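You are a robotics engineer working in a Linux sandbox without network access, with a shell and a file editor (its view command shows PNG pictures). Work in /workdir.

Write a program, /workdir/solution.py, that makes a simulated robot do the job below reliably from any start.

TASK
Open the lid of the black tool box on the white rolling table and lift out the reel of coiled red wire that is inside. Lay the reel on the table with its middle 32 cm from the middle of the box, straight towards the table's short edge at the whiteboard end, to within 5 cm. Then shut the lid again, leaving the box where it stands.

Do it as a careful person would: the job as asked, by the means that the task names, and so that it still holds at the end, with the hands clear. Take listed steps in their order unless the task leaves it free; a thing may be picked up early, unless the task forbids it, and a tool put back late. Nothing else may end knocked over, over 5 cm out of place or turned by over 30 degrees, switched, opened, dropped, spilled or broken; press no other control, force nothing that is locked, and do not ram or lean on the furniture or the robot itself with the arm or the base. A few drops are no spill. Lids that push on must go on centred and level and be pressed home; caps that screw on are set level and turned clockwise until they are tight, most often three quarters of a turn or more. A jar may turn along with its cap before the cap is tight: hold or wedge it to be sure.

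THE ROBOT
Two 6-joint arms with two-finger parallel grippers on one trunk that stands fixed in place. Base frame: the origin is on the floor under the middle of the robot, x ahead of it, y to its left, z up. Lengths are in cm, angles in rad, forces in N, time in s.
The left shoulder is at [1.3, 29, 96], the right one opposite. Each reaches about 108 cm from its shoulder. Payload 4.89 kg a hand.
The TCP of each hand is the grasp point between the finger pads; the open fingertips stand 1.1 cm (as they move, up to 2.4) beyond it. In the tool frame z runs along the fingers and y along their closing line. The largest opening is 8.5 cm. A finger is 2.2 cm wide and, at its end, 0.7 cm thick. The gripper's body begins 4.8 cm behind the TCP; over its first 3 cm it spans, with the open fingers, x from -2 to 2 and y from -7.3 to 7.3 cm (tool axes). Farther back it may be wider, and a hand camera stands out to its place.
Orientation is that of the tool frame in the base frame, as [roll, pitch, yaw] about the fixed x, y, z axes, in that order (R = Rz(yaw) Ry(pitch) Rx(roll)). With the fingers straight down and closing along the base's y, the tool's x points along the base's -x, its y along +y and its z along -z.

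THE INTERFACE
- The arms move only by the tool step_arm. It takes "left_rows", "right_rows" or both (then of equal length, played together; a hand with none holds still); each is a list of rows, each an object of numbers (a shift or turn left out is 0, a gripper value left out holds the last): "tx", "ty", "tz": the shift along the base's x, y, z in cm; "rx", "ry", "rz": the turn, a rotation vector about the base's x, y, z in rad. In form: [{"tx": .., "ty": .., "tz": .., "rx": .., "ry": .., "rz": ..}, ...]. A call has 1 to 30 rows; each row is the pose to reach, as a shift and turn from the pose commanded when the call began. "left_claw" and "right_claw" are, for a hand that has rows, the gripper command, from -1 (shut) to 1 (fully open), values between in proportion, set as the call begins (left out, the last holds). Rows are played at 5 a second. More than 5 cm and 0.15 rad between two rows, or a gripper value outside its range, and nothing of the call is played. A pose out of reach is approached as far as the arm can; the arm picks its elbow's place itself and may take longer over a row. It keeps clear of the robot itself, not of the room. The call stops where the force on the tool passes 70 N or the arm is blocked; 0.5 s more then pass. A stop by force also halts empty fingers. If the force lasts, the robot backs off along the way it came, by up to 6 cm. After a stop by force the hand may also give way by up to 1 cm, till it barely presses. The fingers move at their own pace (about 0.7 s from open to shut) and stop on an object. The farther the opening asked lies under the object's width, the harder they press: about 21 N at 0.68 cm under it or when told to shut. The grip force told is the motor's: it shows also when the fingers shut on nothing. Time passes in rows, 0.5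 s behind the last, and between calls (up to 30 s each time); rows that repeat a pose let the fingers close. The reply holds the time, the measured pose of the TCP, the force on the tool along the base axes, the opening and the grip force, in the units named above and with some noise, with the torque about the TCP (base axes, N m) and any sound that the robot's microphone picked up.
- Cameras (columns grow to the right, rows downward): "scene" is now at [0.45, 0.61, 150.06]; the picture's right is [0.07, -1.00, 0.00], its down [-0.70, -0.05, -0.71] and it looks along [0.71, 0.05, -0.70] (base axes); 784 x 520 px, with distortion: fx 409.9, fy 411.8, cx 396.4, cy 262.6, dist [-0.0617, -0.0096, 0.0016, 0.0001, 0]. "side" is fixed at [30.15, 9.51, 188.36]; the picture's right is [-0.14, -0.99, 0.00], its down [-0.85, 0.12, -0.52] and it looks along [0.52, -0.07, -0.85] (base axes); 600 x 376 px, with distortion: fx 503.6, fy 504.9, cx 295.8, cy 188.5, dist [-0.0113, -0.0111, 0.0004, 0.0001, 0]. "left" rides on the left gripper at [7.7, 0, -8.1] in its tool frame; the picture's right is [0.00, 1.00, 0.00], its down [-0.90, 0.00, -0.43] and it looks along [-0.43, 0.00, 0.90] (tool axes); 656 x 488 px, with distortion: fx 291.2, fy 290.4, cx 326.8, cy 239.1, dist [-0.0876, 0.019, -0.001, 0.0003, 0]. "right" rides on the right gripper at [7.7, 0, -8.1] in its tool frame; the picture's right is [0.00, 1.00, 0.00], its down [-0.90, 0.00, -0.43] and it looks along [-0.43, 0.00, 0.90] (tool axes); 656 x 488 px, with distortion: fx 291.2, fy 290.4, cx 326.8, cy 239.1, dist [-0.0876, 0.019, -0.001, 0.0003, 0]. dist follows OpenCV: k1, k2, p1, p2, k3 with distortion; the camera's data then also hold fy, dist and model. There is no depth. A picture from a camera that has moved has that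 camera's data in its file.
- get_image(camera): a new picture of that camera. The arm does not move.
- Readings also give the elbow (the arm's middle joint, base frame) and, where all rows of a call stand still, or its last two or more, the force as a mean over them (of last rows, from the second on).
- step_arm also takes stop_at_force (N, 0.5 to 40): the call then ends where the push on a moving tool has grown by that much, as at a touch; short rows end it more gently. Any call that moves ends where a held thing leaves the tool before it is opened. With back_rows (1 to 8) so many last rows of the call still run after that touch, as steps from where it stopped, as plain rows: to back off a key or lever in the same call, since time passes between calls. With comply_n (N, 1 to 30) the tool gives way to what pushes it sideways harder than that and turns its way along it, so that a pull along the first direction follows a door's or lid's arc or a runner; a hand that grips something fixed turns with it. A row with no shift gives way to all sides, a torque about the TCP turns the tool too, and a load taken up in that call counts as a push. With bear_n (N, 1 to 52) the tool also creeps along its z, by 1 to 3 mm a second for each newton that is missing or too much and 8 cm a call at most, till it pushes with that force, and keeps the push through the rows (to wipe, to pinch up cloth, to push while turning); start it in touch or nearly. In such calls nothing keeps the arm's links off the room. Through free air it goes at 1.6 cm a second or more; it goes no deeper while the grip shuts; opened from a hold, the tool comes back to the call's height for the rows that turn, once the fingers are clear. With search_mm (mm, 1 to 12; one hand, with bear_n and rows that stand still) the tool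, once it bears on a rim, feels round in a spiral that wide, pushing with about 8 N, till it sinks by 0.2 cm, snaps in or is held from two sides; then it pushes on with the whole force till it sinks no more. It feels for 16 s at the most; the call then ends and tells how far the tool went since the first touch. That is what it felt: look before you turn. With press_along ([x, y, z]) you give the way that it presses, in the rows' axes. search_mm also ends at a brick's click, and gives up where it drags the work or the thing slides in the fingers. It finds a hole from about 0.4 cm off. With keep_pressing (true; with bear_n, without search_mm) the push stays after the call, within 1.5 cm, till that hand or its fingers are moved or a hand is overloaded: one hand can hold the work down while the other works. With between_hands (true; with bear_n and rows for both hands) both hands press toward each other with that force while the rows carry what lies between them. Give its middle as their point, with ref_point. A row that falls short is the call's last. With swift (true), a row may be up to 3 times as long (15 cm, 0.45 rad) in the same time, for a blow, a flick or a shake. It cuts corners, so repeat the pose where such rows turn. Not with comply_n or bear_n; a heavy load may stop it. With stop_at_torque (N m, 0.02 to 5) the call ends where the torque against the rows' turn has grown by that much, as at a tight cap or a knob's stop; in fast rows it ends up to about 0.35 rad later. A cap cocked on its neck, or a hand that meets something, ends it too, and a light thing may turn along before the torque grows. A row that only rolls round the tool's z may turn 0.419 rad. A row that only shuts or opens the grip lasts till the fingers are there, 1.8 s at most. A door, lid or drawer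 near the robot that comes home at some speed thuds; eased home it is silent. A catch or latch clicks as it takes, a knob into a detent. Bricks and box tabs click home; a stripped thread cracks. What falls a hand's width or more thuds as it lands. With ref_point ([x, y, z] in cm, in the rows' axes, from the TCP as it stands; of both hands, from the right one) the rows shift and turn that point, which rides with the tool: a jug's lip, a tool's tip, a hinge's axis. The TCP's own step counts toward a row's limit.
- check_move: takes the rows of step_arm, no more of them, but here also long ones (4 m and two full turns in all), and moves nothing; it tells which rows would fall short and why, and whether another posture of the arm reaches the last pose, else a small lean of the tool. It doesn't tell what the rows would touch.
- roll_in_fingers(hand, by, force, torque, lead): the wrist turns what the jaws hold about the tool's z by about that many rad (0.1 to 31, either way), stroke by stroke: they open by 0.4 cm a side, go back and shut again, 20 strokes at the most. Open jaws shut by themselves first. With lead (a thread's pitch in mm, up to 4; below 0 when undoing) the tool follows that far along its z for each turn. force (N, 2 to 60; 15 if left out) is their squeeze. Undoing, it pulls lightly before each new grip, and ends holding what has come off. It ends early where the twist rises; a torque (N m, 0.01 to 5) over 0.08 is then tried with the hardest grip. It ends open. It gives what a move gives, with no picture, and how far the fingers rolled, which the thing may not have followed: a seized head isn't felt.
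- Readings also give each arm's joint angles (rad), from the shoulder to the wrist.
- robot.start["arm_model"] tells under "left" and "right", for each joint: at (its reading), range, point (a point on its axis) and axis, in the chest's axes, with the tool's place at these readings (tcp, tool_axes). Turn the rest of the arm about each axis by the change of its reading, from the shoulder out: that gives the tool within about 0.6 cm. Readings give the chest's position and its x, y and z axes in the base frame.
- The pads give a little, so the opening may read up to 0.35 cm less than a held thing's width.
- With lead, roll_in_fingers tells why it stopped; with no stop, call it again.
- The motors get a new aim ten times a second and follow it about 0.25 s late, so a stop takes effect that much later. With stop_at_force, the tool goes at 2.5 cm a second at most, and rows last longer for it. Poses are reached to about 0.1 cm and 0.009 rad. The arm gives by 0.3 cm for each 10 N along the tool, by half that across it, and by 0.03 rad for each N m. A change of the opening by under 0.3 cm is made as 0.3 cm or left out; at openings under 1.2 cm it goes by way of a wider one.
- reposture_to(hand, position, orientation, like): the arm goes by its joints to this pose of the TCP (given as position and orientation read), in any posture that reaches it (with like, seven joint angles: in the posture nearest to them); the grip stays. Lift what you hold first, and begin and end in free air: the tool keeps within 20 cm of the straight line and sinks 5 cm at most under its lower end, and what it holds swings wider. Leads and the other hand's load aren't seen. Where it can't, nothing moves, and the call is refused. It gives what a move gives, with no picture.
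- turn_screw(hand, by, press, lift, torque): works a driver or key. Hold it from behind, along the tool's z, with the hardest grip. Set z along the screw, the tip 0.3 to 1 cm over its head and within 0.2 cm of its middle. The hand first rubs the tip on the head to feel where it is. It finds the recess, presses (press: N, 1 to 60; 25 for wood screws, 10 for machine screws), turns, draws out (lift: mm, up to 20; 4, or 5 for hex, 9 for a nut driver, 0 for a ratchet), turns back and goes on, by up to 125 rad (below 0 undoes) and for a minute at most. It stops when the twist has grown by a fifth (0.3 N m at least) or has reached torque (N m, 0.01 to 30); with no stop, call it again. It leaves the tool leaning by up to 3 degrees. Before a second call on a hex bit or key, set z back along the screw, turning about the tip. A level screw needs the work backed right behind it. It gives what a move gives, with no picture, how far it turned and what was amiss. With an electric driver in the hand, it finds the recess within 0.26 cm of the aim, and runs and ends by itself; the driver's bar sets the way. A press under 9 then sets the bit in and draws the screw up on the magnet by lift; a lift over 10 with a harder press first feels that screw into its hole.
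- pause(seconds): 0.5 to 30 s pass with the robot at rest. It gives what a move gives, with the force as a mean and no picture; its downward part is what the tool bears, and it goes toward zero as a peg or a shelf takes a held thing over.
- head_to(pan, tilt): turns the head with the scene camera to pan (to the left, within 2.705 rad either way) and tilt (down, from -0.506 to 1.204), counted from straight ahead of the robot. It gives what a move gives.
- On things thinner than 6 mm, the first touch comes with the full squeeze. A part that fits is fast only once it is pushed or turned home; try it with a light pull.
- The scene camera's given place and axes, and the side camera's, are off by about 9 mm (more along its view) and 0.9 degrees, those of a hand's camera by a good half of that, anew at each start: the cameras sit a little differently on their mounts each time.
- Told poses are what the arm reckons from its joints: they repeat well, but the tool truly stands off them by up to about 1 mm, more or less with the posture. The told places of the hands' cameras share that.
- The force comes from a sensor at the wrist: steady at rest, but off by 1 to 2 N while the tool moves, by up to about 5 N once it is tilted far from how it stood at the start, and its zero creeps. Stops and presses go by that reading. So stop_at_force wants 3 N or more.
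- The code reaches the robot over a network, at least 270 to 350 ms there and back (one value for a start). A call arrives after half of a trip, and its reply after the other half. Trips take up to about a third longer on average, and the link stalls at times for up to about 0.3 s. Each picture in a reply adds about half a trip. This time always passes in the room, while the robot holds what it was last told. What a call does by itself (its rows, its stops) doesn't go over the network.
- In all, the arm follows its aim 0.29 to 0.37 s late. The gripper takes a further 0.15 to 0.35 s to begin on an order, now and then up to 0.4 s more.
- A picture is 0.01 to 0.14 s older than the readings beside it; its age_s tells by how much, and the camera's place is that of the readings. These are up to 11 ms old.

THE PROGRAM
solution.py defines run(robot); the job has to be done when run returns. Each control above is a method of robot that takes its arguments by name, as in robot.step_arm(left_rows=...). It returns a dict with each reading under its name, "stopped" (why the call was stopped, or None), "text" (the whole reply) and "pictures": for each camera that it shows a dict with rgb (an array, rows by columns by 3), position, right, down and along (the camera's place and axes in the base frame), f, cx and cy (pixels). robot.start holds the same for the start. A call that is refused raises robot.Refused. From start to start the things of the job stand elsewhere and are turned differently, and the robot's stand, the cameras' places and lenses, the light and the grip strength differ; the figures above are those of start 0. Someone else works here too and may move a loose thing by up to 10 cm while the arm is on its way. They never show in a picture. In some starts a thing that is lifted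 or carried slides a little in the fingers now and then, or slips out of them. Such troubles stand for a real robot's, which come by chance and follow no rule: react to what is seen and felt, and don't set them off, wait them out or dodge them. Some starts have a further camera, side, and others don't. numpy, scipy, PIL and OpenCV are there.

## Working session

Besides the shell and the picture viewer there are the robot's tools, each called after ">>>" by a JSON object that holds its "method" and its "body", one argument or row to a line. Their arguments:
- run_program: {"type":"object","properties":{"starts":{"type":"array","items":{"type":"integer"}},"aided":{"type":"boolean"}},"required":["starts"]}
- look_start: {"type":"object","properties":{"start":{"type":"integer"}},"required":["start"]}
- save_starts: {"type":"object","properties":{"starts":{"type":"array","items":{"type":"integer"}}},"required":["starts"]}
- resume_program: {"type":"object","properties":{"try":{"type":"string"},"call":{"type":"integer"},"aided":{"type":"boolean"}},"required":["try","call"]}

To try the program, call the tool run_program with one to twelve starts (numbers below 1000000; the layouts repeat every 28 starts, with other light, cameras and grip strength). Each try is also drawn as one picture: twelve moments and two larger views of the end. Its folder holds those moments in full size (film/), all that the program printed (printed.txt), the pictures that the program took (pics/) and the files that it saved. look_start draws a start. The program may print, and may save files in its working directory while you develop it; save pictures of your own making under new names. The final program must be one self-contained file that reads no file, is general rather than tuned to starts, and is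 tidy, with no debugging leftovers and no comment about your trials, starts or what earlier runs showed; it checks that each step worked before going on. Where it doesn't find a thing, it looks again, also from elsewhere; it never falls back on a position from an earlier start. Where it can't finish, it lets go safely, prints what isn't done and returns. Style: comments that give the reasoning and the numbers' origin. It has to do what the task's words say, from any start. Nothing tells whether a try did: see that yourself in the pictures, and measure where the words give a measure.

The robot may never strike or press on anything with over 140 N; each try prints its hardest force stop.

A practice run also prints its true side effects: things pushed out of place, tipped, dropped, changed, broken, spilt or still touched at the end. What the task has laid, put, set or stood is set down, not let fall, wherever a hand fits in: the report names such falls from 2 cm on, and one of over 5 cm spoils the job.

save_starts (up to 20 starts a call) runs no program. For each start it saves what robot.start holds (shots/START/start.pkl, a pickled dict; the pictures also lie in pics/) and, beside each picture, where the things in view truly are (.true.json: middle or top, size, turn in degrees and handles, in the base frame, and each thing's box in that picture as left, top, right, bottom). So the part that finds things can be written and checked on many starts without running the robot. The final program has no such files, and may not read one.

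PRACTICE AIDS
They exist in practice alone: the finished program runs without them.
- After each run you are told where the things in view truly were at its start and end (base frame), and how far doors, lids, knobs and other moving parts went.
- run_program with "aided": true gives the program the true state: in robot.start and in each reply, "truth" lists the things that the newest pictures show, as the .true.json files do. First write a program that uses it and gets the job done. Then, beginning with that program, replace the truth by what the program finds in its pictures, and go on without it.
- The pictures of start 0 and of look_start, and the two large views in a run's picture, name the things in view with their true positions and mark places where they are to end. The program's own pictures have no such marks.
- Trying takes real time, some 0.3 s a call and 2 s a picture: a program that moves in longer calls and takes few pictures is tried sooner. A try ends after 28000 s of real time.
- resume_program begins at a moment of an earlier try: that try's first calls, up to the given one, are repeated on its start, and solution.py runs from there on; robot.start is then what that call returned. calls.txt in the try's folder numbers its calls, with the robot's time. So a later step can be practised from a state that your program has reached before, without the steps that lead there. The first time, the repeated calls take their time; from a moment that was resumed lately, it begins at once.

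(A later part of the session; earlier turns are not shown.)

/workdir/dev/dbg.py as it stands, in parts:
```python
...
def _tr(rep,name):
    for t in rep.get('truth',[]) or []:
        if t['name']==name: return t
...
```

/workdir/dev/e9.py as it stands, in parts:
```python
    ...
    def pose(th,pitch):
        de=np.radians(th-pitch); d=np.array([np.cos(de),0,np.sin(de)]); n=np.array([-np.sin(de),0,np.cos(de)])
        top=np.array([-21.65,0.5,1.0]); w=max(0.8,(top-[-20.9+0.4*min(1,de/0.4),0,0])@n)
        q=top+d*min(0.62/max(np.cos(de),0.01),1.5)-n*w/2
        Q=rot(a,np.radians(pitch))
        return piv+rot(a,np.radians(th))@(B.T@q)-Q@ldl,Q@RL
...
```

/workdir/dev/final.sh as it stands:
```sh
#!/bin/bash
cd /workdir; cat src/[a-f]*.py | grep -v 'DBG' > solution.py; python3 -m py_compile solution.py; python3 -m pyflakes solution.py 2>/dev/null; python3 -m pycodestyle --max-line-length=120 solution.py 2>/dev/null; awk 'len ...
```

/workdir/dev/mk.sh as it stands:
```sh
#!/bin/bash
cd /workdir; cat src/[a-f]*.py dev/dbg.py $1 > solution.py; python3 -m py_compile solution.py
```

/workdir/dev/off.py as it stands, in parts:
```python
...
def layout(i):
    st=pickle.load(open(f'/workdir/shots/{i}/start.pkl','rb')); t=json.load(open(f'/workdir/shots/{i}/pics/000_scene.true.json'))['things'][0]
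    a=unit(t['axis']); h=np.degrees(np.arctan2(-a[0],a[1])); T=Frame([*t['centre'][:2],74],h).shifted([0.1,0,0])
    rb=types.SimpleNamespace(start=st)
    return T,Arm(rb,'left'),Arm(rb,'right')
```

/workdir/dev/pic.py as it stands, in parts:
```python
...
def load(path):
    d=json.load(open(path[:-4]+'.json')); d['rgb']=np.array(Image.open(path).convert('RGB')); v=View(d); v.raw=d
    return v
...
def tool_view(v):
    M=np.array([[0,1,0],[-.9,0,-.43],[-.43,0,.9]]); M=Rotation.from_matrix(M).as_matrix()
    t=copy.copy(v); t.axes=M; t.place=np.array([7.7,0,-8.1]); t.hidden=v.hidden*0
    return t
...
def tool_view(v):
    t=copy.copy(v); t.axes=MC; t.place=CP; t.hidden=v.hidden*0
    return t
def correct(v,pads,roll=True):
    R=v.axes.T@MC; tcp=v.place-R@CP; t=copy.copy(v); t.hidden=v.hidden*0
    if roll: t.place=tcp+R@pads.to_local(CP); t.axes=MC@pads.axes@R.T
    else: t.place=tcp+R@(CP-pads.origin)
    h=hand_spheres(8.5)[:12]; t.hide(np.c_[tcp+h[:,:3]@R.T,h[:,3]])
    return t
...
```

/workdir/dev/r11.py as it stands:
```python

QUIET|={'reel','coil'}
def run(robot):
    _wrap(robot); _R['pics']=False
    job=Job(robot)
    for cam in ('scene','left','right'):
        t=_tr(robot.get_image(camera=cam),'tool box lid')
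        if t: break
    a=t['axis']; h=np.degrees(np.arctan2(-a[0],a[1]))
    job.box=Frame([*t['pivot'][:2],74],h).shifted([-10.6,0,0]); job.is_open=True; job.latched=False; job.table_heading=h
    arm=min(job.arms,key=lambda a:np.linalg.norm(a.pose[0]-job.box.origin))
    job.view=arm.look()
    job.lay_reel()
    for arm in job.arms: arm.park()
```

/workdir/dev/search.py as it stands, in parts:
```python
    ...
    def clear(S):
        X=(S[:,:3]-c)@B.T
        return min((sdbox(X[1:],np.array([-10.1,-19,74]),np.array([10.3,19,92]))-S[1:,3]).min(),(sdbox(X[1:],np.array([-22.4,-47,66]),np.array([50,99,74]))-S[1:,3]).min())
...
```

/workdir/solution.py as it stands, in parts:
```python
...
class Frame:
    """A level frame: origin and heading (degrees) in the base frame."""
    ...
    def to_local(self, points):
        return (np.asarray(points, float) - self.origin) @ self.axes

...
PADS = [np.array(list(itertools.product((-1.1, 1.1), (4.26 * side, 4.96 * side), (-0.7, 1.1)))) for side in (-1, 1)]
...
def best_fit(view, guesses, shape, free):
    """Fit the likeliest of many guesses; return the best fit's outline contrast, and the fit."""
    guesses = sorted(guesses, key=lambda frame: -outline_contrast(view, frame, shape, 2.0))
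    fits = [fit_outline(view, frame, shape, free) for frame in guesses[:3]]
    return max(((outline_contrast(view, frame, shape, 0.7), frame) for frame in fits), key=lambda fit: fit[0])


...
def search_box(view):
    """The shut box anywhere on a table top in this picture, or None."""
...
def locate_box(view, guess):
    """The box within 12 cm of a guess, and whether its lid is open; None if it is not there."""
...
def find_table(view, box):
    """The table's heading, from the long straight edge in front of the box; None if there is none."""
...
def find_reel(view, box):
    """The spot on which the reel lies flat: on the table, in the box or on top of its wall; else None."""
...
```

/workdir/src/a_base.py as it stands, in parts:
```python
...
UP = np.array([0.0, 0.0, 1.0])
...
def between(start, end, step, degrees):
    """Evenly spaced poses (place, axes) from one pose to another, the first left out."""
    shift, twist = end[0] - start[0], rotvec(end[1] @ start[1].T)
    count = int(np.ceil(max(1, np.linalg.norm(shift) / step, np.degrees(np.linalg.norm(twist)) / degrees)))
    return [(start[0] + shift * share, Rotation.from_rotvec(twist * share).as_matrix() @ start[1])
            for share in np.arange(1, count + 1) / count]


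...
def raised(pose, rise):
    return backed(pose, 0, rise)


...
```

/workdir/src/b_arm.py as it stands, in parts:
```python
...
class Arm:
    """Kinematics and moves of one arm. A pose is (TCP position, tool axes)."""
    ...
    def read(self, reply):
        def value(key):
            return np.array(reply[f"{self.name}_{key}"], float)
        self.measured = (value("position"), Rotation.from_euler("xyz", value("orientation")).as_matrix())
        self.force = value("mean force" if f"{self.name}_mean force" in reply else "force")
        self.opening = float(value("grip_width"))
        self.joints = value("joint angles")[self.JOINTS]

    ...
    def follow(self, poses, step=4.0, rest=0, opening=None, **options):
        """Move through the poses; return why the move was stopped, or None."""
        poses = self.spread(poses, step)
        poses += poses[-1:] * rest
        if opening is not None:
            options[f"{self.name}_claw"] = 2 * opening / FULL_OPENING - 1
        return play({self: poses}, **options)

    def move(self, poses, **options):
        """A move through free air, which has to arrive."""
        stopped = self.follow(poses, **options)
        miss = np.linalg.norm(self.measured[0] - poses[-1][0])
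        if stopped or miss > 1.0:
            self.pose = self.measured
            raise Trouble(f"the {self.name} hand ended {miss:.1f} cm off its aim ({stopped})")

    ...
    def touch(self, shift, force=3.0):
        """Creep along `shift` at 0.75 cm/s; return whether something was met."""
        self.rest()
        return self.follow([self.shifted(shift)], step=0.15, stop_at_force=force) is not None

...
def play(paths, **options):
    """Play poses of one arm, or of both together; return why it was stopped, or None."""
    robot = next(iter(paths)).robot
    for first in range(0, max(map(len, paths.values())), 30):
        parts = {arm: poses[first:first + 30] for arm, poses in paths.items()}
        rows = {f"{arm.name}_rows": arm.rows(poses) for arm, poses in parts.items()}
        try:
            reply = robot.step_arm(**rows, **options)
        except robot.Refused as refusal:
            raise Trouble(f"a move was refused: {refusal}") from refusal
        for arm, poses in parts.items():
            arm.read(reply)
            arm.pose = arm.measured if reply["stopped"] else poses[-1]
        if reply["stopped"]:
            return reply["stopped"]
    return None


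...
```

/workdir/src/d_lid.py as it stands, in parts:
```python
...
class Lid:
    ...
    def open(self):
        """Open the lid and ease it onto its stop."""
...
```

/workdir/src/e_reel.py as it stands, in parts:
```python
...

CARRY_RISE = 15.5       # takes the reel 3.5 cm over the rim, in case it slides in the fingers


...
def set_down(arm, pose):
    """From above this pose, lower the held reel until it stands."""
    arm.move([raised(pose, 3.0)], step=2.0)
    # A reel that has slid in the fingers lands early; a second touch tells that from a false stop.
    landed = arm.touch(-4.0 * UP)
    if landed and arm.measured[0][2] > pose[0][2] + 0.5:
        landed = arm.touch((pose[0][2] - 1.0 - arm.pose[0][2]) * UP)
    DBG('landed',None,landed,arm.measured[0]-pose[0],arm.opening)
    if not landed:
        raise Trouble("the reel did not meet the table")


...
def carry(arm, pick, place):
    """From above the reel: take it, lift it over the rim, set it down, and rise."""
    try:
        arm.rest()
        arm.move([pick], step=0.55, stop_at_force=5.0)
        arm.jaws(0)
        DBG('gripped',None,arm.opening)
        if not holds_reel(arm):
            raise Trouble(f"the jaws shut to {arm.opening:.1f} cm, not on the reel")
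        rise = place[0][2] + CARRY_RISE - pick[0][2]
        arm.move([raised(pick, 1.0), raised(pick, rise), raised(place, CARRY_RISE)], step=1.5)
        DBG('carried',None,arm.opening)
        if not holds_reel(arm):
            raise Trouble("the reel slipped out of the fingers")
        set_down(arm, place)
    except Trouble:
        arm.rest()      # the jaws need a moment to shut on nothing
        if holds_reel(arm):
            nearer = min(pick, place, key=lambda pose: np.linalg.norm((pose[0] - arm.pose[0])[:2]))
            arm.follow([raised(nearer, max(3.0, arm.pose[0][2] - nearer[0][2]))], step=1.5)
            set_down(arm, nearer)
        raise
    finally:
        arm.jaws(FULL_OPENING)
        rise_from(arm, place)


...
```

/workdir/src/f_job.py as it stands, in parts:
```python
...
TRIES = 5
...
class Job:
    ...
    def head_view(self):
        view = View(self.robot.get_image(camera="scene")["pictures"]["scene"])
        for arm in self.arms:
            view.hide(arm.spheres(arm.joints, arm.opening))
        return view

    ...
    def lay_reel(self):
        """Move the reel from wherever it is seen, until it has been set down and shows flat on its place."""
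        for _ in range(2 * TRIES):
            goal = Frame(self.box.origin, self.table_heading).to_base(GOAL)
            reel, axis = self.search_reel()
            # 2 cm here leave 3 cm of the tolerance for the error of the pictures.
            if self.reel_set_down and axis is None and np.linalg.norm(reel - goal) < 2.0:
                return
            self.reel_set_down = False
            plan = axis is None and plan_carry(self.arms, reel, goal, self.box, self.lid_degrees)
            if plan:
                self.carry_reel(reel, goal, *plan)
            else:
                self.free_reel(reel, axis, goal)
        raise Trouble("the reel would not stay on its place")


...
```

```bash
cd /workdir && sed -n 58,175p runs/048_start165/calls.txt | sed 's/step_arm/s/; s/get_image/IMG/' | tr '\n' ';'; echo; ls runs/048_start165/pics | grep png | tr '\n' ' '; grep -rh -A22 '"name": "wire reel"' runs/043_start1/pics/*.true.json 2>/dev/null | head -40; ls runs/043_start1/pics | head -12
```

```text
58 136.5 s s;59 138.3 s s;60 139.8 s s;61 143.8 s s;62 145.4 s s;63 145.8 s IMG;64 151.6 s s;65 156.6 s s;66 158.2 s s;67 158.6 s IMG;68 161.0 s s;69 168.2 s s;70 171.0 s s;71 177.3 s s;72 179.0 s s;73 182.2 s s;74 183.5 s s;75 185.1 s s;76 185.5 s IMG;77 187.5 s s;78 192.6 s s;79 194.3 s s;80 194.7 s IMG;81 197.1 s s;82 204.3 s s;83 207.1 s s;84 209.6 s s;85 211.2 s s;86 214.2 s s;87 216.0 s s;88 217.6 s s;89 218.0 s IMG;90 220.0 s s;91 221.2 s s;92 222.8 s s;93 223.2 s IMG;94 225.4 s s;95 232.7 s s;96 235.4 s s;97 238.2 s s;98 239.8 s s;99 242.8 s s;100 244.2 s s;101 245.8 s s;102 246.2 s IMG;103 248.2 s s;104 249.5 s s;105 251.1 s s;106 251.5 s IMG;107 253.8 s s;108 261.1 s s;109 264.1 s s;110 266.1 s s;111 267.7 s s;112 270.9 s s;113 272.9 s s;114 274.4 s s;115 274.8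 s IMG;116 276.9 s s;117 278.1 s s;118 279.7 s s;119 280.0 s IMG;120 282.3 s s;121 289.4 s s;122 292.3 s s;123 294.7 s s;124 296.3 s s;125 299.6 s s;126 301.3 s s;127 302.8 s s;128 303.3 s IMG;129 305.3 s s;130 306.6 s s;131 308.1 s s;132 308.5 s IMG;133 310.7 s s;134 317.9 s s;135 320.7 s s;136 322.5 s s;137 324.1 s s;138 327.3 s s;139 329.2 s s;140 330.8 s s;141 331.2 s IMG;142 333.3 s s;143 334.4 s s;144 336.0 s s;145 336.4 s IMG;146 338.8 s s;147 346.0 s s;148 348.8 s s;149 351.1 s s;150 352.7 s s;151 355.7 s s;152 357.5 s s;153 359.1 s s;154 359.5 s IMG;155 361.6 s s;156 362.8 s s;157 364.4 s s;158 364.7 s IMG;159 367.0 s s;160 374.2 s s;161 377.0 s s;162 380.6 s s;163 383.0 s s;164 384.6 s s;165 390.1 s s;166 392.7 s s;167 395.3 s s;168 396.9 s s;169 397.3 s IMG;170 402.5 s s;171 405.9 s s;172 407.6 s s;173 407.9 s IMG;174 409.9 s s;175 414.0 s s;
000_left.png 000_right.png 000_scene.png 000_side.png 003_left.png 008_right.png 012_scene.png 017_left.png 083_left.png 088_right.png 100_right.png 105_right.png 116_right.png 120_right.png 131_right.png 135_right.png 145_right.png 150_right.png 160_right.png 165_right.png 175_right.png 179_right.png 189_right.png 194_right.png 206_right.png 211_left.png 252_left.png 000_left.json
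000_left.png
000_right.json
000_right.png
000_scene.json
000_scene.png
000_side.json
000_side.png
003_left.json
003_left.png
008_right.json
008_right.png
```

View /workdir/runs/048_start165/film.png

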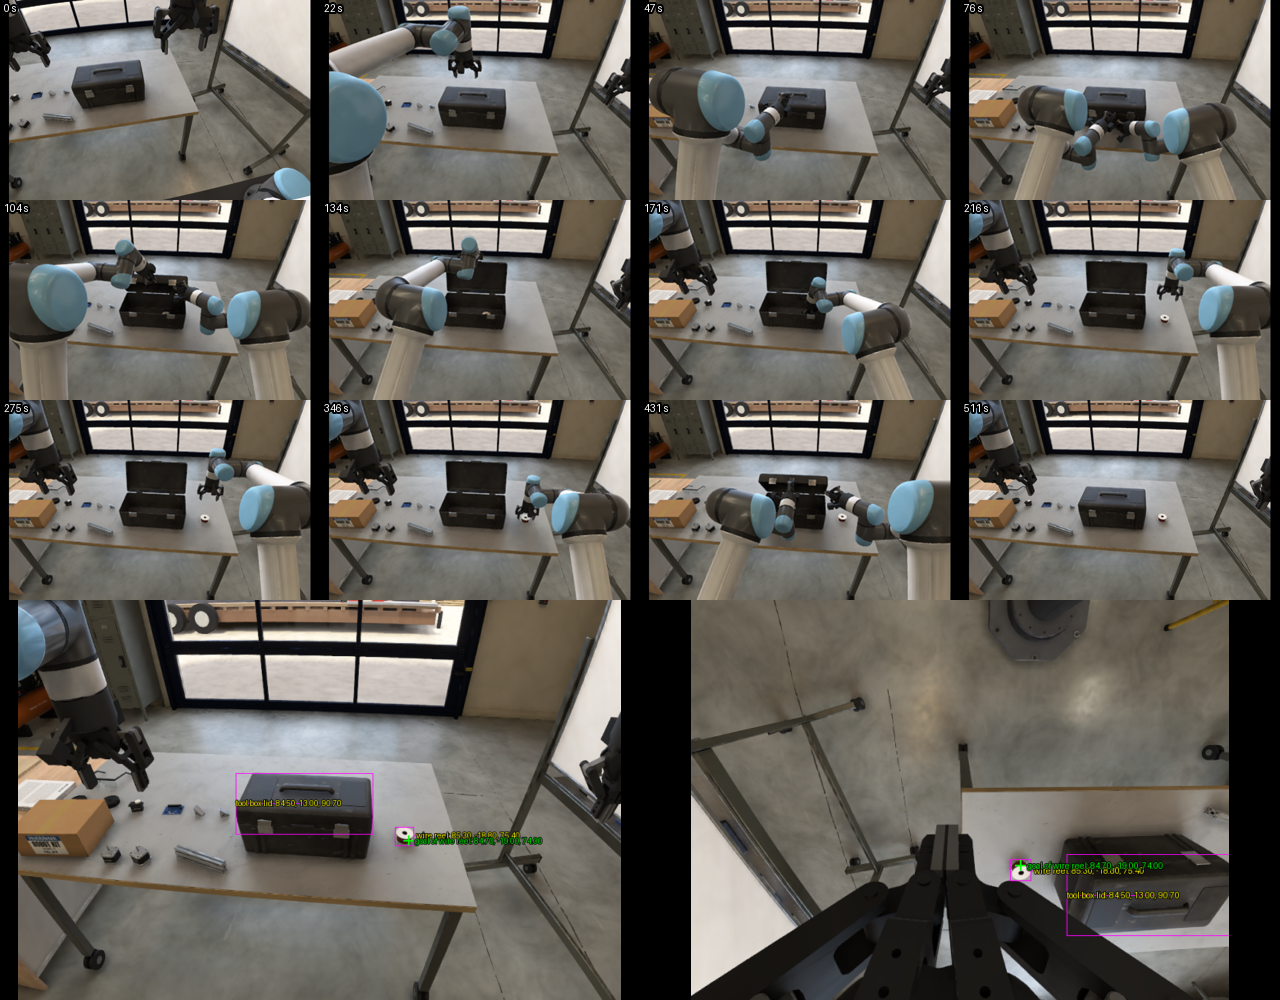

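```bash
cd /workdir && cat > dev/r12.py <<'EOF'

def run(robot):
    arm=Arm(robot,'right')
    def show(tag):
        r=robot.get_image(camera='right'); t=_tr(r,'wire reel'); arm.read(r)
        rel=None if not t else (np.array(t['centre'])-arm.measured[0])@arm.measured[1]
        print(tag,'t',r['time_s'],'z',arm.measured[0][2],'w',arm.opening,'gf',r['right_gripper_force'],'F',np.array(r['right_force']),'rel',rel,t and {k:t[k] for k in t if k in('yaw','tilt')})
        return r
    r=show('gripped'); print([ {k:v for k,v in t.items() if k!='box'} for t in r['truth'] if 'wire' in t['name']])
    p=arm.pose
    for h in (0.5,1.0,1.5,1.5,1.5,1.5):
        s=arm.follow([raised(p,h)],step=1.5,rest=2); show(f'h{h} {s}')
        if s: return
    for k in range(3):
        s=arm.follow([raised(p,15)],step=1.5,rest=2); show(f'up {s}')
        if s: return
        s=arm.follow([raised(p,1.5)],step=1.5,rest=2); show(f'down {s}')
        if s: return
EOF
dev/mk.sh dev/r12.py
```

```text
(no output)
```

>>> {"method": "resume_program", "body": {
  "try": "048_start165",
  "call": 83,
  "aided": true
}}

```text
start 165: the program crashed; ended at 208 s after 1 calls; force stops 0; side effects: wire s1 is still touched; picture: runs/049_start165/film.png
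truly, at the start (base frame, cm): tool box lid middle [84.6, 13.0, 90.7], turned to -0.0 degrees (shut 0.0, open 105.0); rolling table top top [98.2, 39.0, 74.0], turned -90.0 degrees
truly, at the end (base frame, cm): tool box lid middle [102.2, 12.9, 95.7], turned to 105.0 degrees (shut 0.0, open 105.0); wire reel middle [84.4, -20.2, 75.4], turned -79.0 degrees; rolling table top top [98.2, 39.0, 74.0], turned -90.0 degrees; tool box middle [84.7, 12.9, 80.1], turned -90.0 degrees
truly, parts that move: tool box lid turns from 0 (shut) to 105 (open) degrees: -0 at the start, -0 to 105 on the way, 105 at the end
Traceback (most recent call last):
  File "solution.py", line 1298, in run
    r=show('gripped'); print([ {k:v for k,v in t.items() if k!='box'} for t in r['truth'] if 'wire' in t['name']])
  File "solution.py", line 1294, in show
    r=robot.get_image(camera='right'); t=_tr(r,'wire reel'); arm.read(r)
                                                             ~~~~~~~~^^^
  File "solution.py", line 177, in read
    self.measured = (value("position"), Rotation.from_euler("xyz", value("orientation")).as_matrix())
                     ~~~~~^^^^^^^^^^^^
  File "solution.py", line 176, in value
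    return np.array(reply[f"{self.name}_{key}"], float)
                    ~~~~~^^^^^^^^^^^^^^^^^^^^^^
KeyError: 'right_position'
```

```bash
cd /workdir && cat > dev/r12.py <<'EOF'

def run(robot):
    arm=Arm(robot,'right')
    last=[robot.start]; f=robot.step_arm
    def g(**k): last[0]=f(**k); return last[0]
    robot.step_arm=g
    def show(tag):
        p=robot.get_image(camera='right'); t=_tr(p,'wire reel'); r=last[0]
        rel=None if not t else (np.array(t['centre'])-arm.measured[0])@arm.measured[1]
        print(tag,'t',r['time_s'],'z',arm.measured[0][2],'w',arm.opening,'gf',r['right_gripper_force'],'F',arm.force,'rel',rel,t and {k:t[k] for k in t if k in('yaw','tilt')})
        return p
    r=show('gripped'); print([ {k:v for k,v in t.items() if k!='box'} for t in r['truth'] if 'wire' in t['name']])
    p=arm.pose
    for h in (0.5,1.0,1.5,1.5,1.5,1.5):
        s=arm.follow([raised(p,h)],step=1.5,rest=2); show(f'h{h} {s}')
        if s: return
    for k in range(3):
        s=arm.follow([raised(p,15)],step=1.5,rest=2); show(f'up {s}')
        if s: return
        s=arm.follow([raised(p,1.5)],step=1.5,rest=2); show(f'down {s}')
        if s: return
EOF
dev/mk.sh dev/r12.py
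```

```text
(no output)
```

>>> {"method": "resume_program", "body": {
  "try": "048_start165",
  "call": 83,
  "aided": true
}}

```text
start 165: the program ran to its end; ended at 235 s after 21 calls; force stops 0; side effects: wire s1 is still touched; picture: runs/050_start165/film.png
truly, at the start (base frame, cm): tool box lid middle [84.6, 13.0, 90.7], turned to -0.0 degrees (shut 0.0, open 105.0); rolling table top top [98.2, 39.0, 74.0], turned -90.0 degrees
truly, at the end (base frame, cm): tool box lid middle [102.2, 12.9, 95.7], turned to 105.0 degrees (shut 0.0, open 105.0); wire reel middle [84.5, -19.6, 75.4], turned -83.0 degrees; rolling table top top [98.2, 39.0, 74.0], turned -90.0 degrees; tool box middle [84.7, 12.9, 80.1], turned -90.0 degrees
truly, parts that move: tool box lid turns from 0 (shut) to 105 (open) degrees: -0 at the start, -0 to 105 on the way, 105 at the end
gripped t 207.1 z 76.39 w 5.61 gf 38.1 F [0.   0.06 0.31] rel [-0.01 -0.02  0.99] {'yaw': -79.0, 'tilt': 0}
[{'name': 'wire reel', 'centre': [84.4, -20.2, 75.4], 'size': [5.6, 5.5, 2.8], 'yaw': -79.0, 'tilt': 0, 'foot_top_z': [74.0, 76.8]}]
h0.5 None t 209.2 z 76.86 w 5.61 gf 38.7 F [ 0.21 -0.34 -1.21] rel [ 0.   -0.03  0.96] {'yaw': -79.0, 'tilt': 0}
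h1.0 None t 211.4 z 77.37 w 5.61 gf 38.5 F [-0.35  0.13 -2.1 ] rel [ 0.   -0.04  0.97] {'yaw': -79.0, 'tilt': 0}
h1.5 None t 213.5 z 77.86 w 5.61 gf 38.4 F [-0.05 -0.39 -1.68] rel [-0.02 -0.02  0.96] {'yaw': -79.0, 'tilt': 0}
h1.5 None t 215.6 z 77.86 w 5.61 gf 38.5 F [ 0.09 -0.55 -1.68] rel [-0.02 -0.02  0.96] {'yaw': -79.0, 'tilt': 0}
h1.5 None t 217.8 z 77.86 w 5.61 gf 38.5 F [ 0.05 -0.58 -1.67] rel [-0.02 -0.02  0.96] {'yaw': -79.0, 'tilt': 0}
h1.5 None t 219.9 z 77.86 w 5.61 gf 38.9 F [ 0.02 -0.57 -1.6 ] rel [-0.02 -0.02  0.96] {'yaw': -79.0, 'tilt': 0}
up None t 223.6 z 91.32 w 5.61 gf 38.0 F [-0.42  0.22 -2.21] rel [-0.03 -0.03  0.92] {'yaw': -79.0, 'tilt': 0}
down None t 227.3 z 77.88 w 5.61 gf 38.2 F [ 0.18  0.29 -0.92] rel [-0.04 -0.01  0.98] {'yaw': -79.0, 'tilt': 0}
up None t 231.0 z 91.33 w 5.61 gf 38.3 F [ 0.04 -0.41 -1.57] rel [-0.05 -0.02  1.03] {'yaw': -79.0, 'tilt': 0}
down stopped in row 10 (right hand): the held thing left the tool; the commanded pose is now the measured one t 234.5 z 79.19 w 0.35 gf 2.3 F [ 1.3 -0.1  1.9] rel [-0.05  0.56  3.79] {'yaw': -83.0, 'tilt': 0}
```

```bash
cd /workdir && python3 - <<'EOF'
def sub(path, old, new):
    s = open(path).read()
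    assert s.count(old) == 1, (path, old, s.count(old))
    open(path, 'w').write(s.replace(old, new))
sub('src/e_reel.py', '''CARRY_RISE = 15.5       # takes the reel 3.5 cm over the rim, in case it slides in the fingers
''', '''CARRY_RISE = 15.5       # takes the reel 3 cm over the box's wall, in case it slides in the fingers
SHIFT_RISE = 1.5        # just clear of the table, for a reel that is nearly on its place
''')
sub('src/e_reel.py', '''    arm.move([raised(pose, 3.0)], step=2.0)
    # A reel that has slid in the fingers lands early; a second touch tells that from a false stop.
    landed = arm.touch(-4.0 * UP)
''', '''    height = min(3.0, arm.pose[0][2] - pose[0][2])
    arm.move([raised(pose, height)], step=2.0)
    # A reel that has slid in the fingers lands early; a second touch tells that from a false stop.
    landed = arm.touch(-(height + 1.0) * UP)
''')
sub('src/e_reel.py', '''    """From above the reel: take it, lift it over the rim, set it down, and rise."""
''', '''    """From above the reel: take it, lift it as high as the way needs, set it down, and rise."""
    nearly_there = len(between(pick, place, 4.0, 7.0)) == 1
    over_place = raised(place, SHIFT_RISE if nearly_there else CARRY_RISE)
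    over_pick = raised(pick, over_place[0][2] - pick[0][2])
''')
sub('src/e_reel.py', '''        rise = place[0][2] + CARRY_RISE - pick[0][2]
        arm.move([raised(pick, 1.0), raised(pick, rise), raised(place, CARRY_RISE)], step=1.5)
''', '''        arm.move([raised(pick, 1.0), over_pick, over_place], step=1.5)
''')
sub('src/e_reel.py', "raised(nearer, max(3.0, arm.pose[0][2] - nearer[0][2]))", "raised(nearer, max(SHIFT_RISE, arm.pose[0][2] - nearer[0][2]))")
sub('src/f_job.py', "for _ in range(2 * TRIES):", "for _ in range(3 * TRIES):")
EOF
dev/mk.sh dev/r11.py; sed -n '/^def set_down/,/^def plan_drag/p' src/e_reel.py
```

```text
def set_down(arm, pose):
    """From above this pose, lower the held reel until it stands."""
    height = min(3.0, arm.pose[0][2] - pose[0][2])
    arm.move([raised(pose, height)], step=2.0)
    # A reel that has slid in the fingers lands early; a second touch tells that from a false stop.
    landed = arm.touch(-(height + 1.0) * UP)
    if landed and arm.measured[0][2] > pose[0][2] + 0.5:
        landed = arm.touch((pose[0][2] - 1.0 - arm.pose[0][2]) * UP)
    DBG('landed',None,landed,arm.measured[0]-pose[0],arm.opening)
    if not landed:
        raise Trouble("the reel did not meet the table")


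def rise_from(arm, pose):
    arm.follow([raised(arm.pose, pose[0][2] + CARRY_RISE - arm.pose[0][2])], step=2.0)


def carry(arm, pick, place):
    """From above the reel: take it, lift it as high as the way needs, set it down, and rise."""
    nearly_there = len(between(pick, place, 4.0, 7.0)) == 1
    over_place = raised(place, SHIFT_RISE if nearly_there else CARRY_RISE)
    over_pick = raised(pick, over_place[0][2] - pick[0][2])
    try:
        arm.rest()
        arm.move([pick], step=0.55, stop_at_force=5.0)
        arm.jaws(0)
        DBG('gripped',None,arm.opening)
        if not holds_reel(arm):
            raise Trouble(f"the jaws shut to {arm.opening:.1f} cm, not on the reel")
        arm.move([raised(pick, 1.0), over_pick, over_place], step=1.5)
        DBG('carried',None,arm.opening)
        if not holds_reel(arm):
            raise Trouble("the reel slipped out of the fingers")
        set_down(arm, place)
    except Trouble:
        arm.rest()      # the jaws need a moment to shut on nothing
        if holds_reel(arm):
            nearer = min(pick, place, key=lambda pose: np.linalg.norm((pose[0] - arm.pose[0])[:2]))
            arm.follow([raised(nearer, max(SHIFT_RISE, arm.pose[0][2] - nearer[0][2]))], step=1.5)
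            set_down(arm, nearer)
        raise
    finally:
        arm.jaws(FULL_OPENING)
        rise_from(arm, place)


def plan_drag(arms, top, shift, box, degrees):
```

>>> {"method": "resume_program", "body": {
  "try": "048_start165",
  "call": 74,
  "aided": true
}}

```text
start 165: the program ran to its end; ended at 229 s after 20 calls; force stops 0; side effects: none; picture: runs/051_start165/film.png
truly, at the start (base frame, cm): tool box lid middle [84.6, 13.0, 90.7], turned to -0.0 degrees (shut 0.0, open 105.0); rolling table top top [98.2, 39.0, 74.0], turned -90.0 degrees
truly, at the end (base frame, cm): tool box lid middle [102.2, 12.9, 95.7], turned to 105.0 degrees (shut 0.0, open 105.0); wire reel middle [84.6, -19.1, 75.4], turned -80.0 degrees; rolling table top top [98.2, 39.0, 74.0], turned -90.0 degrees
truly, parts that move: tool box lid turns from 0 (shut) to 105 (open) degrees: -0 at the start, -0 to 105 on the way, 105 at the end
plan right 0 0.0 0.0
landed True [ 0.01 -0.03  0.15] 5.61
```

>>> {"method": "resume_program", "body": {
  "try": "041_start121",
  "call": 74,
  "aided": true
}}

```text
start 121: the program ran to its end; ended at 234 s after 20 calls; force stops 0; side effects: none; picture: runs/052_start121/film.png
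truly, at the start (base frame, cm): tool box lid middle [86.1, 13.0, 90.7], turned to -0.0 degrees (shut 0.0, open 105.0); rolling table top top [99.7, 39.0, 74.0], turned -90.0 degrees
truly, at the end (base frame, cm): tool box lid middle [103.7, 13.0, 95.7], turned to 105.0 degrees (shut 0.0, open 105.0); wire reel middle [86.2, -18.9, 75.4], turned -86.0 degrees; rolling table top top [99.7, 39.0, 74.0], turned -90.0 degrees
truly, parts that move: tool box lid turns from 0 (shut) to 105 (open) degrees: -0 at the start, -0 to 105 on the way, 105 at the end
plan right 0 0.0 0.0
landed True [-0.02  0.02  0.07] 5.61
```

```bash
cd /workdir && python3 - <<'EOF'
def sub(path, old, new):
    s = open(path).read()
    assert s.count(old) == 1, (path, old, s.count(old))
    open(path, 'w').write(s.replace(old, new))
sub('src/e_reel.py', "    nearly_there = len(between(pick, place, 4.0, 7.0)) == 1\n",
 "    nearly_there = np.linalg.norm(place[0] - pick[0]) < 4.0 and np.allclose(place[1], pick[1])\n")
EOF
dev/final.sh; cp solution.py dev/final_v3.py; md5sum solution.py
cat > dev/t_margin.py <<'EOF'
exec(open('/workdir/dev/pic.py').read())
import multiprocessing as mp, os
cv2.setNumThreads(1)
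LOG=[]
def DBG(label,lid=None,*m): LOG.append((label,m))
def one(run):
    start=int(run.split('start')[1]); T=layout(start%28)[0]; o=dict(run=run[5:])
    ps=[p for p in sorted(glob.glob(run+'/pics/*.png')) if not p.split('/')[-1].startswith('000')]
    o['n']=len(ps); pads={}
    for p in ps[:2]:
        n='left' if 'left' in p else 'right'
        c,pads[n]=best_fit(tool_view(load(p)),[Frame(s,0) for s in itertools.product(np.arange(-1.5, 1.6, 0.5), repeat=3)],PADS,'xyz')
        o['pad'+n[0]]=c; o['err'+n[0]]=np.linalg.norm(pads[n].origin)
    o['scenes']=sum('scene' in p for p in ps)
    v=load([p for p in ps if 'scene' in p][-1]); LOG.clear(); b=search_box(v); o['search'],o['clasp'],o['z']=LOG[-1][1]
    if b: find_table(v,b); o['th']=LOG[-1][1][0]+b.heading-T.heading; o['edge']=LOG[-1][1][1]
    hs=[p for p in ps[2:] if 'scene' not in p]
    V=lambda p:correct(load(p),pads['left' if 'left' in p else 'right'],roll=False)
    for tag,p in (('first',hs[0]),('opened',hs[1]),('last',hs[-1])):
        LOG.clear(); r=locate_box(V(p),b or T); s,op=LOG[-1][1]; o[tag]=max(s,op); o[tag+'_gap']=abs(s-op)
        if r and tag=='first': o['du'],o['dv'],_=T.to_local(r[0].origin); o['dh']=r[0].heading-T.heading
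    for tag,p in (('r_in',hs[1]),('r_above',hs[2]),('r_last',hs[-1])):
        LOG.clear(); find_reel(V(p),T); o[tag]=LOG[0][1][1][2]; o[tag+'_wall']=LOG[1][1][1][2]
    return o
runs=sorted(sum((glob.glob(g) for g in sys.argv[1:]),[]))
with mp.Pool(2) as P: res=P.map(one,runs)
for k in res[0]:
    if k=='run': continue
    x=sorted((o[k],o['run']) for o in res if k in o)
    print(f'{k:12s} n={len(x)} low',[(round(float(a),2),b[-3:]) for a,b in x[:3]],'median',round(float(x[len(x)//2][0]),2),'high',[(round(float(a),2),b[-3:]) for a,b in x[-3:]])
EOF
time timeout 560 python3 dev/t_margin.py 'runs/04[12678]_start*'
```

```text
1230 solution.py
a2473732ed8bf3de0680f89c82ee7b96  solution.py
n            n=60 low [(9.0, '112'), (9.0, '113'), (9.0, '114')] median 9.0 high [(13.0, '149'), (23.0, '165'), (61.0, '133')]
padl         n=60 low [(0.49, '163'), (0.5, '144'), (0.51, '120')] median 0.57 high [(0.63, '158'), (0.65, '133'), (0.65, '133')]
errl         n=60 low [(0.17, '112'), (0.19, '125'), (0.2, '165')] median 0.62 high [(1.25, '138'), (1.41, '162'), (1.71, '139')]
padr         n=60 low [(0.41, '140'), (0.42, '120'), (0.47, '168')] median 0.56 high [(0.63, '162'), (0.64, '149'), (0.66, '115')]
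errr         n=60 low [(0.16, '151'), (0.16, '150'), (0.18, '159')] median 0.68 high [(1.56, '168'), (1.77, '144'), (1.99, '142')]
scenes       n=60 low [(1.0, '112'), (1.0, '113'), (1.0, '114')] median 1.0 high [(1.0, '168'), (1.0, '169'), (1.0, '170')]
search       n=60 low [(1.0, '117'), (1.0, '148'), (1.0, '112')] median 1.0 high [(1.0, '168'), (1.0, '169'), (1.0, '170')]
clasp        n=60 low [(0.62, '156'), (0.62, '155'), (0.62, '146')] median 0.75 high [(0.91, '150'), (0.94, '126'), (0.96, '152')]
z            n=60 low [(72.23, '126'), (72.73, '113'), (72.96, '167')] median 74.89 high [(76.71, '116'), (76.74, '134'), (76.85, '162')]
th           n=60 low [(-1.49, '169'), (-1.48, '128'), (-1.41, '147')] median 0.23 high [(1.48, '159'), (1.72, '158'), (2.46, '130')]
edge         n=60 low [(70.54, '144'), (72.0, '143'), (74.22, '140')] median 88.66 high [(91.68, '122'), (92.25, '131'), (93.11, '164')]
first        n=60 low [(0.89, '156'), (0.89, '150'), (0.89, '162')] median 0.98 high [(1.0, '154'), (1.0, '124'), (1.0, '143')]
first_gap    n=60 low [(0.21, '148'), (0.22, '138'), (0.23, '158')] median 0.45 high [(0.56, '113'), (0.58, '133'), (0.61, '133')]
du           n=60 low [(-1.02, '160'), (-0.86, '145'), (-0.82, '119')] median -0.39 high [(0.05, '163'), (0.06, '169'), (0.12, '120')]
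dv           n=60 low [(-0.51, '147'), (-0.51, '115'), (-0.5, '126')] median -0.07 high [(0.3, '152'), (0.38, '116'), (0.55, '154')]
dh           n=60 low [(-0.85, '126'), (-0.71, '152'), (-0.71, '166')] median -0.09 high [(0.44, '127'), (0.6, '129'), (0.85, '159')]
opened       n=60 low [(0.74, '149'), (0.88, '160'), (0.89, '157')] median 0.95 high [(0.99, '115'), (0.99, '129'), (1.0, '136')]
opened_gap   n=60 low [(0.16, '149'), (0.3, '146'), (0.3, '144')] median 0.4 high [(0.53, '153'), (0.62, '152'), (0.74, '170')]
last         n=60 low [(0.87, '157'), (0.88, '133'), (0.89, '155')] median 0.94 high [(0.98, '169'), (0.98, '119'), (0.98, '115')]
last_gap     n=60 low [(0.19, '145'), (0.2, '117'), (0.21, '158')] median 0.33 high [(0.45, '169'), (0.46, '118'), (0.47, '127')]
r_in         n=60 low [(0.37, '137'), (0.37, '119'), (0.39, '170')] median 0.51 high [(0.6, '152'), (0.6, '126'), (0.63, '167')]
r_in_wall    n=60 low [(-0.0, '147'), (0.05, '154'), (0.06, '115')] median 0.1 high [(0.14, '114'), (0.15, '113'), (0.15, '134')]
r_above      n=60 low [(0.5, '123'), (0.51, '122'), (0.51, '160')] median 0.59 high [(0.66, '164'), (0.66, '141'), (0.66, '126')]
r_above_wall n=60 low [(-0.0, '112'), (-0.0, '113'), (-0.0, '114')] median -0.0 high [(-0.0, '170'), (0.01, '145'), (0.02, '133')]
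r_last       n=60 low [(0.12, '133'), (0.18, '166'), (0.31, '133')] median 0.46 high [(0.52, '143'), (0.52, '127'), (0.54, '142')]
r_last_wall  n=60 low [(-0.0, '112'), (-0.0, '113'), (-0.0, '114')] median -0.0 high [(-0.0, '170'), (0.01, '116'), (0.53, '133')]
real	2m4.845s
user	3m50.884s
sys	0m3.013s
```

```bash
cd /workdir && python3 - <<'EOF'
from PIL import Image
import glob
def hs(r): return [p for p in sorted(glob.glob(f'runs/{r}/pics/*.png')) if not p.split('/')[-1].startswith('000') and 'scene' not in p][2:]
ps=[hs('047_start149')[1],hs('048_start166')[-1],hs('048_start166')[-3],hs('047_start149')[-1]]
print(ps)
m=Image.new('RGB',(656*2,488*2))
for i,p in enumerate(ps): m.paste(Image.open(p).convert('RGB'),(656*(i%2),488*(i//2)))
m.save('dev/v.png')
EOF
```

```text
['runs/047_start149/pics/083_left.png', 'runs/048_start166/pics/149_left.png', 'runs/048_start166/pics/100_right.png', 'runs/047_start149/pics/181_left.png']
```

View /workdir/dev/v.png

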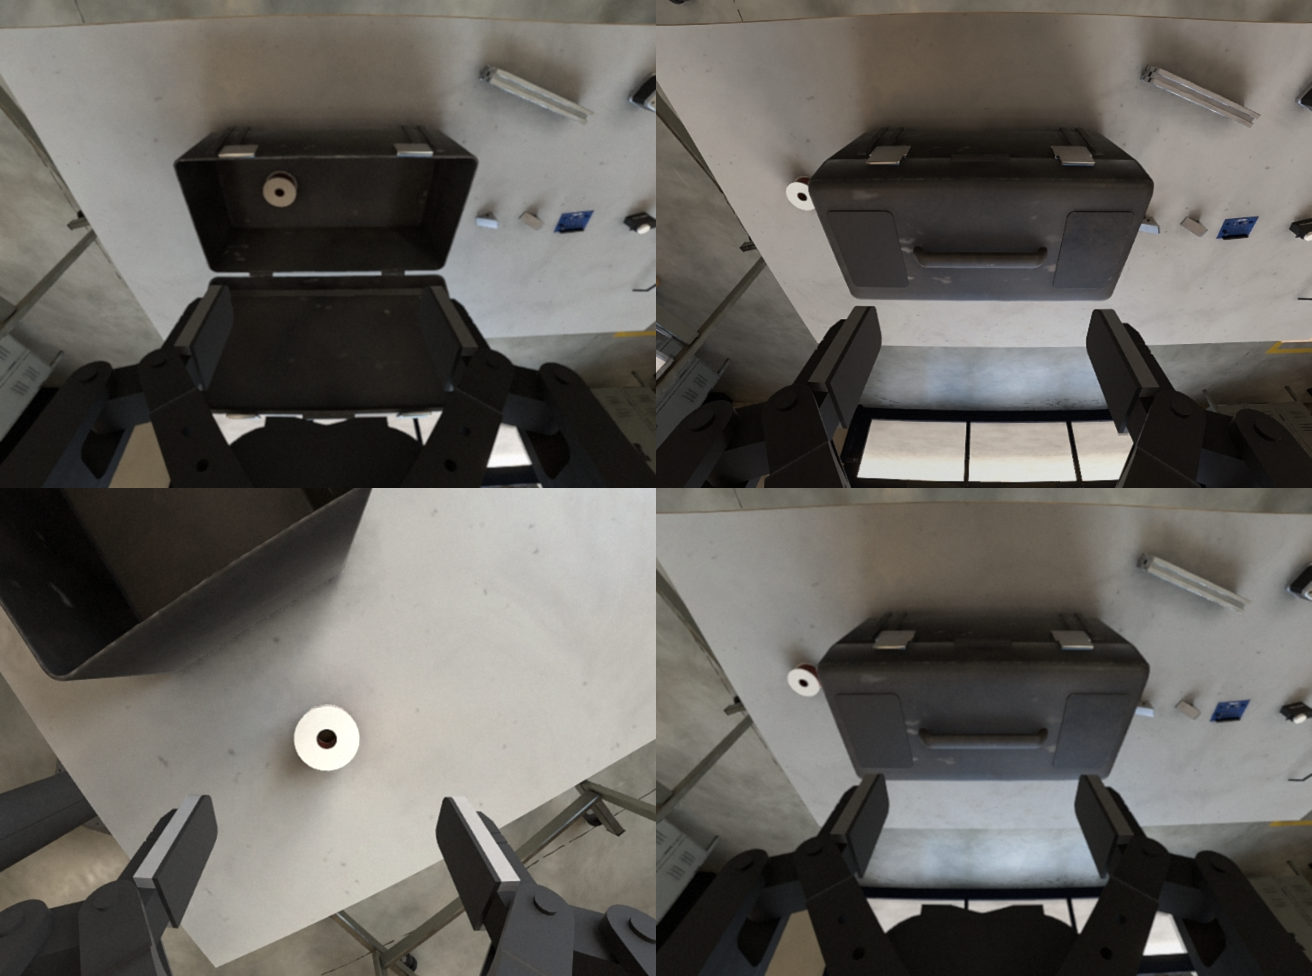

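>>> {"method": "run_program", "body": {
  "starts": [171,172,173,174,175,176,177,178,179,180,181,182],
  "aided": false
}}

```text
start 171: the program ran to its end; ended at 302 s after 121 calls; force stops 0; side effects: none; picture: runs/053_start171/film.png
truly, at the start (base frame, cm): tool box lid middle [80.7, 8.4, 90.7], turned to -0.0 degrees (shut 0.0, open 105.0); rolling table top top [108.7, 17.2, 74.0], turned -135.0 degrees
truly, at the end (base frame, cm): tool box lid middle [80.8, 8.4, 90.7], turned to -0.0 degrees (shut 0.0, open 105.0); wire reel middle [58.0, -14.2, 75.4], turned -135.0 degrees; rolling table top top [108.7, 17.2, 74.0], turned -135.0 degrees
truly, parts that move: tool box lid turns from 0 (shut) to 105 (open) degrees: -0 at the start, -0 to 105 on the way, -0 at the end
The reel lies on its place and the lid is shut.

start 172: the program ran to its end; ended at 296 s after 122 calls; force stops 0; side effects: none; picture: runs/053_start172/film.png
truly, at the start (base frame, cm): tool box lid middle [81.2, 7.9, 90.7], turned to -0.0 degrees (shut 0.0, open 105.0); rolling table top top [109.2, 16.6, 74.0], turned -135.0 degrees
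truly, at the end (base frame, cm): tool box lid middle [81.3, 7.8, 90.7], turned to -0.0 degrees (shut 0.0, open 105.0); wire reel middle [59.5, -14.9, 75.4], turned -135.0 degrees; rolling table top top [109.2, 16.6, 74.0], turned -135.0 degrees
truly, parts that move: tool box lid turns from 0 (shut) to 105 (open) degrees: -0 at the start, -0 to 105 on the way, -0 at the end
The reel lies on its place and the lid is shut.

start 173: the program ran to its end; ended at 304 s after 121 calls; force stops 0; side effects: none; picture: runs/053_start173/film.png
truly, at the start (base frame, cm): tool box lid middle [86.6, 9.6, 90.7], turned to -0.0 degrees (shut 0.0, open 105.0)
truly, at the end (base frame, cm): tool box lid middle [86.7, 9.5, 90.7], turned to -0.0 degrees (shut 0.0, open 105.0); wire reel middle [64.1, -13.3, 75.4], turned -135.0 degrees
truly, parts that move: tool box lid turns from 0 (shut) to 105 (open) degrees: -0 at the start, -0 to 105 on the way, -0 at the end
The reel lies on its place and the lid is shut.

start 174: the program ran to its end; ended at 290 s after 122 calls; force stops 0; side effects: none; picture: runs/053_start174/film.png
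truly, at the start (base frame, cm): tool box lid middle [84.9, 23.4, 90.7], turned to -0.0 degrees (shut 0.0, open 105.0); rolling table top top [98.5, 49.4, 74.0], turned -90.0 degrees
truly, at the end (base frame, cm): tool box lid middle [84.9, 23.4, 90.7], turned to -0.0 degrees (shut 0.0, open 105.0); wire reel middle [85.4, -8.9, 75.4], turned -60.0 degrees; rolling table top top [98.5, 49.4, 74.0], turned -90.0 degrees
truly, parts that move: tool box lid turns from 0 (shut) to 105 (open) degrees: -0 at the start, -0 to 105 on the way, -0 at the end
The reel lies on its place and the lid is shut.

start 175: the program ran to its end; ended at 309 s after 119 calls; force stops 0; side effects: none; picture: runs/053_start175/film.png
truly, at the start (base frame, cm): tool box lid middle [84.9, 28.1, 90.7], turned to -0.0 degrees (shut 0.0, open 105.0); rolling table top top [98.5, 54.1, 74.0], turned -90.0 degrees
truly, at the end (base frame, cm): tool box lid middle [84.8, 28.2, 90.7], turned to -0.0 degrees (shut 0.0, open 105.0); wire reel middle [85.5, -3.8, 75.4], turned -90.0 degrees; rolling table top top [98.5, 54.1, 74.0], turned -90.0 degrees
truly, parts that move: tool box lid turns from 0 (shut) to 105 (open) degrees: -0 at the start, -0 to 105 on the way, -0 at the end
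The reel lies on its place and the lid is shut.

start 176: the program ran to its end; ended at 309 s after 120 calls; force stops 0; side effects: none; picture: runs/053_start176/film.png
truly, at the start (base frame, cm): tool box lid middle [85.2, 11.0, 90.7], turned to -0.0 degrees (shut 0.0, open 105.0); rolling table top top [113.2, 19.8, 74.0], turned -135.0 degrees
truly, at the end (base frame, cm): tool box lid middle [85.4, 10.9, 90.7], turned to -0.0 degrees (shut 0.0, open 105.0); wire reel middle [63.2, -11.7, 75.4], turned -135.0 degrees; rolling table top top [113.2, 19.8, 74.0], turned -135.0 degrees
truly, parts that move: tool box lid turns from 0 (shut) to 105 (open) degrees: -0 at the start, -0 to 105 on the way, -0 at the end
The reel lies on its place and the lid is shut.

start 177: the program ran to its end; ended at 311 s after 122 calls; force stops 0; side effects: none; picture: runs/053_start177/film.png
truly, at the start (base frame, cm): tool box lid middle [86.1, 13.0, 90.7], turned to -0.0 degrees (shut 0.0, open 105.0); rolling table top top [99.7, 39.0, 74.0], turned -90.0 degrees
truly, at the end (base frame, cm): tool box lid middle [86.1, 12.9, 90.7], turned to -0.0 degrees (shut 0.0, open 105.0); wire reel middle [86.7, -19.2, 75.4], turned -90.0 degrees
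truly, parts that move: tool box lid turns from 0 (shut) to 105 (open) degrees: -0 at the start, -0 to 105 on the way, -0 at the end
The reel lies on its place and the lid is shut.

start 178: the program ran to its end; ended at 306 s after 125 calls; force stops 0; side effects: none; picture: runs/053_start178/film.png
truly, at the start (base frame, cm): tool box lid middle [84.9, -10.4, 90.7], turned to -0.0 degrees (shut 0.0, open 105.0); rolling table top top [98.5, 15.6, 74.0], turned -90.0 degrees
truly, at the end (base frame, cm): tool box lid middle [84.9, -10.4, 90.7], turned to -0.0 degrees (shut 0.0, open 105.0); wire reel middle [84.9, -42.3, 75.4], turned -90.0 degrees; rolling table top top [98.5, 15.6, 74.0], turned -90.0 degrees
truly, parts that move: tool box lid turns from 0 (shut) to 105 (open) degrees: -0 at the start, -0 to 105 on the way, -0 at the end
The reel lies on its place and the lid is shut.

start 179: the program ran to its end; ended at 300 s after 121 calls; force stops 0; side effects: none; picture: runs/053_start179/film.png
truly, at the start (base frame, cm): tool box lid middle [84.9, 2.1, 90.7], turned to -0.0 degrees (shut 0.0, open 105.0); rolling table top top [98.5, 28.1, 74.0], turned -90.0 degrees
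truly, at the end (base frame, cm): tool box lid middle [85.0, 2.1, 90.7], turned to -0.0 degrees (shut 0.0, open 105.0); wire reel middle [85.0, -30.2, 75.4], turned -90.0 degrees; rolling table top top [98.5, 28.1, 74.0], turned -90.0 degrees
truly, parts that move: tool box lid turns from 0 (shut) to 105 (open) degrees: -0 at the start, -0 to 105 on the way, -0 at the end
The reel lies on its place and the lid is shut.

start 180: the program ran to its end; ended at 295 s after 120 calls; force stops 0; side effects: none; picture: runs/053_start180/film.png
truly, at the start (base frame, cm): tool box lid middle [84.9, -6.0, 90.7], turned to -0.0 degrees (shut 0.0, open 105.0); rolling table top top [98.5, 20.0, 74.0], turned -90.0 degrees
truly, at the end (base frame, cm): tool box lid middle [84.9, -6.1, 90.7], turned to -0.0 degrees (shut 0.0, open 105.0); wire reel middle [85.7, -38.4, 75.4], turned -90.0 degrees; rolling table top top [98.5, 20.0, 74.0], turned -90.0 degrees
truly, parts that move: tool box lid turns from 0 (shut) to 105 (open) degrees: -0 at the start, -0 to 105 on the way, -0 at the end
The reel lies on its place and the lid is shut.

start 181: the program ran to its end; ended at 308 s after 124 calls; force stops 0; side effects: none; picture: runs/053_start181/film.png
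truly, at the start (base frame, cm): tool box lid middle [85.4, 13.0, 90.7], turned to -0.0 degrees (shut 0.0, open 105.0); rolling table top top [99.0, 39.0, 74.0], turned -90.0 degrees
truly, at the end (base frame, cm): tool box lid middle [85.4, 12.9, 90.7], turned to -0.0 degrees (shut 0.0, open 105.0); wire reel middle [85.4, -18.6, 75.4], turned -89.0 degrees
truly, parts that move: tool box lid turns from 0 (shut) to 105 (open) degrees: -0 at the start, -0 to 105 on the way, -0 at the end
The reel lies on its place and the lid is shut.

start 182: the program ran to its end; ended at 339 s after 148 calls; force stops 0; side effects: none; picture: runs/053_start182/film.png
truly, at the start (base frame, cm): tool box lid middle [84.9, -6.1, 90.7], turned to -0.0 degrees (shut 0.0, open 105.0); rolling table top top [98.5, 19.9, 74.0], turned -90.0 degrees
truly, at the end (base frame, cm): tool box lid middle [84.8, -6.2, 90.7], turned to -0.0 degrees (shut 0.0, open 105.0); wire reel middle [85.8, -38.3, 75.4], turned -88.0 degrees; rolling table top top [98.5, 19.9, 74.0], turned -90.0 degrees
truly, parts that move: tool box lid turns from 0 (shut) to 105 (open) degrees: -0 at the start, -0 to 105 on the way, -0 at the end
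Looking for the reel again, as the right hand ended 25.3 cm off its aim (stopped in row 7 (right hand): the held thing left the tool; the commanded pose is now the measured one).
Looking for the reel again, as the right hand ended 5.3 cm off its aim (stopped in row 5 (right hand): the held thing left the tool; the commanded pose is now the measured one).
The reel lies on its place and the lid is shut.
```

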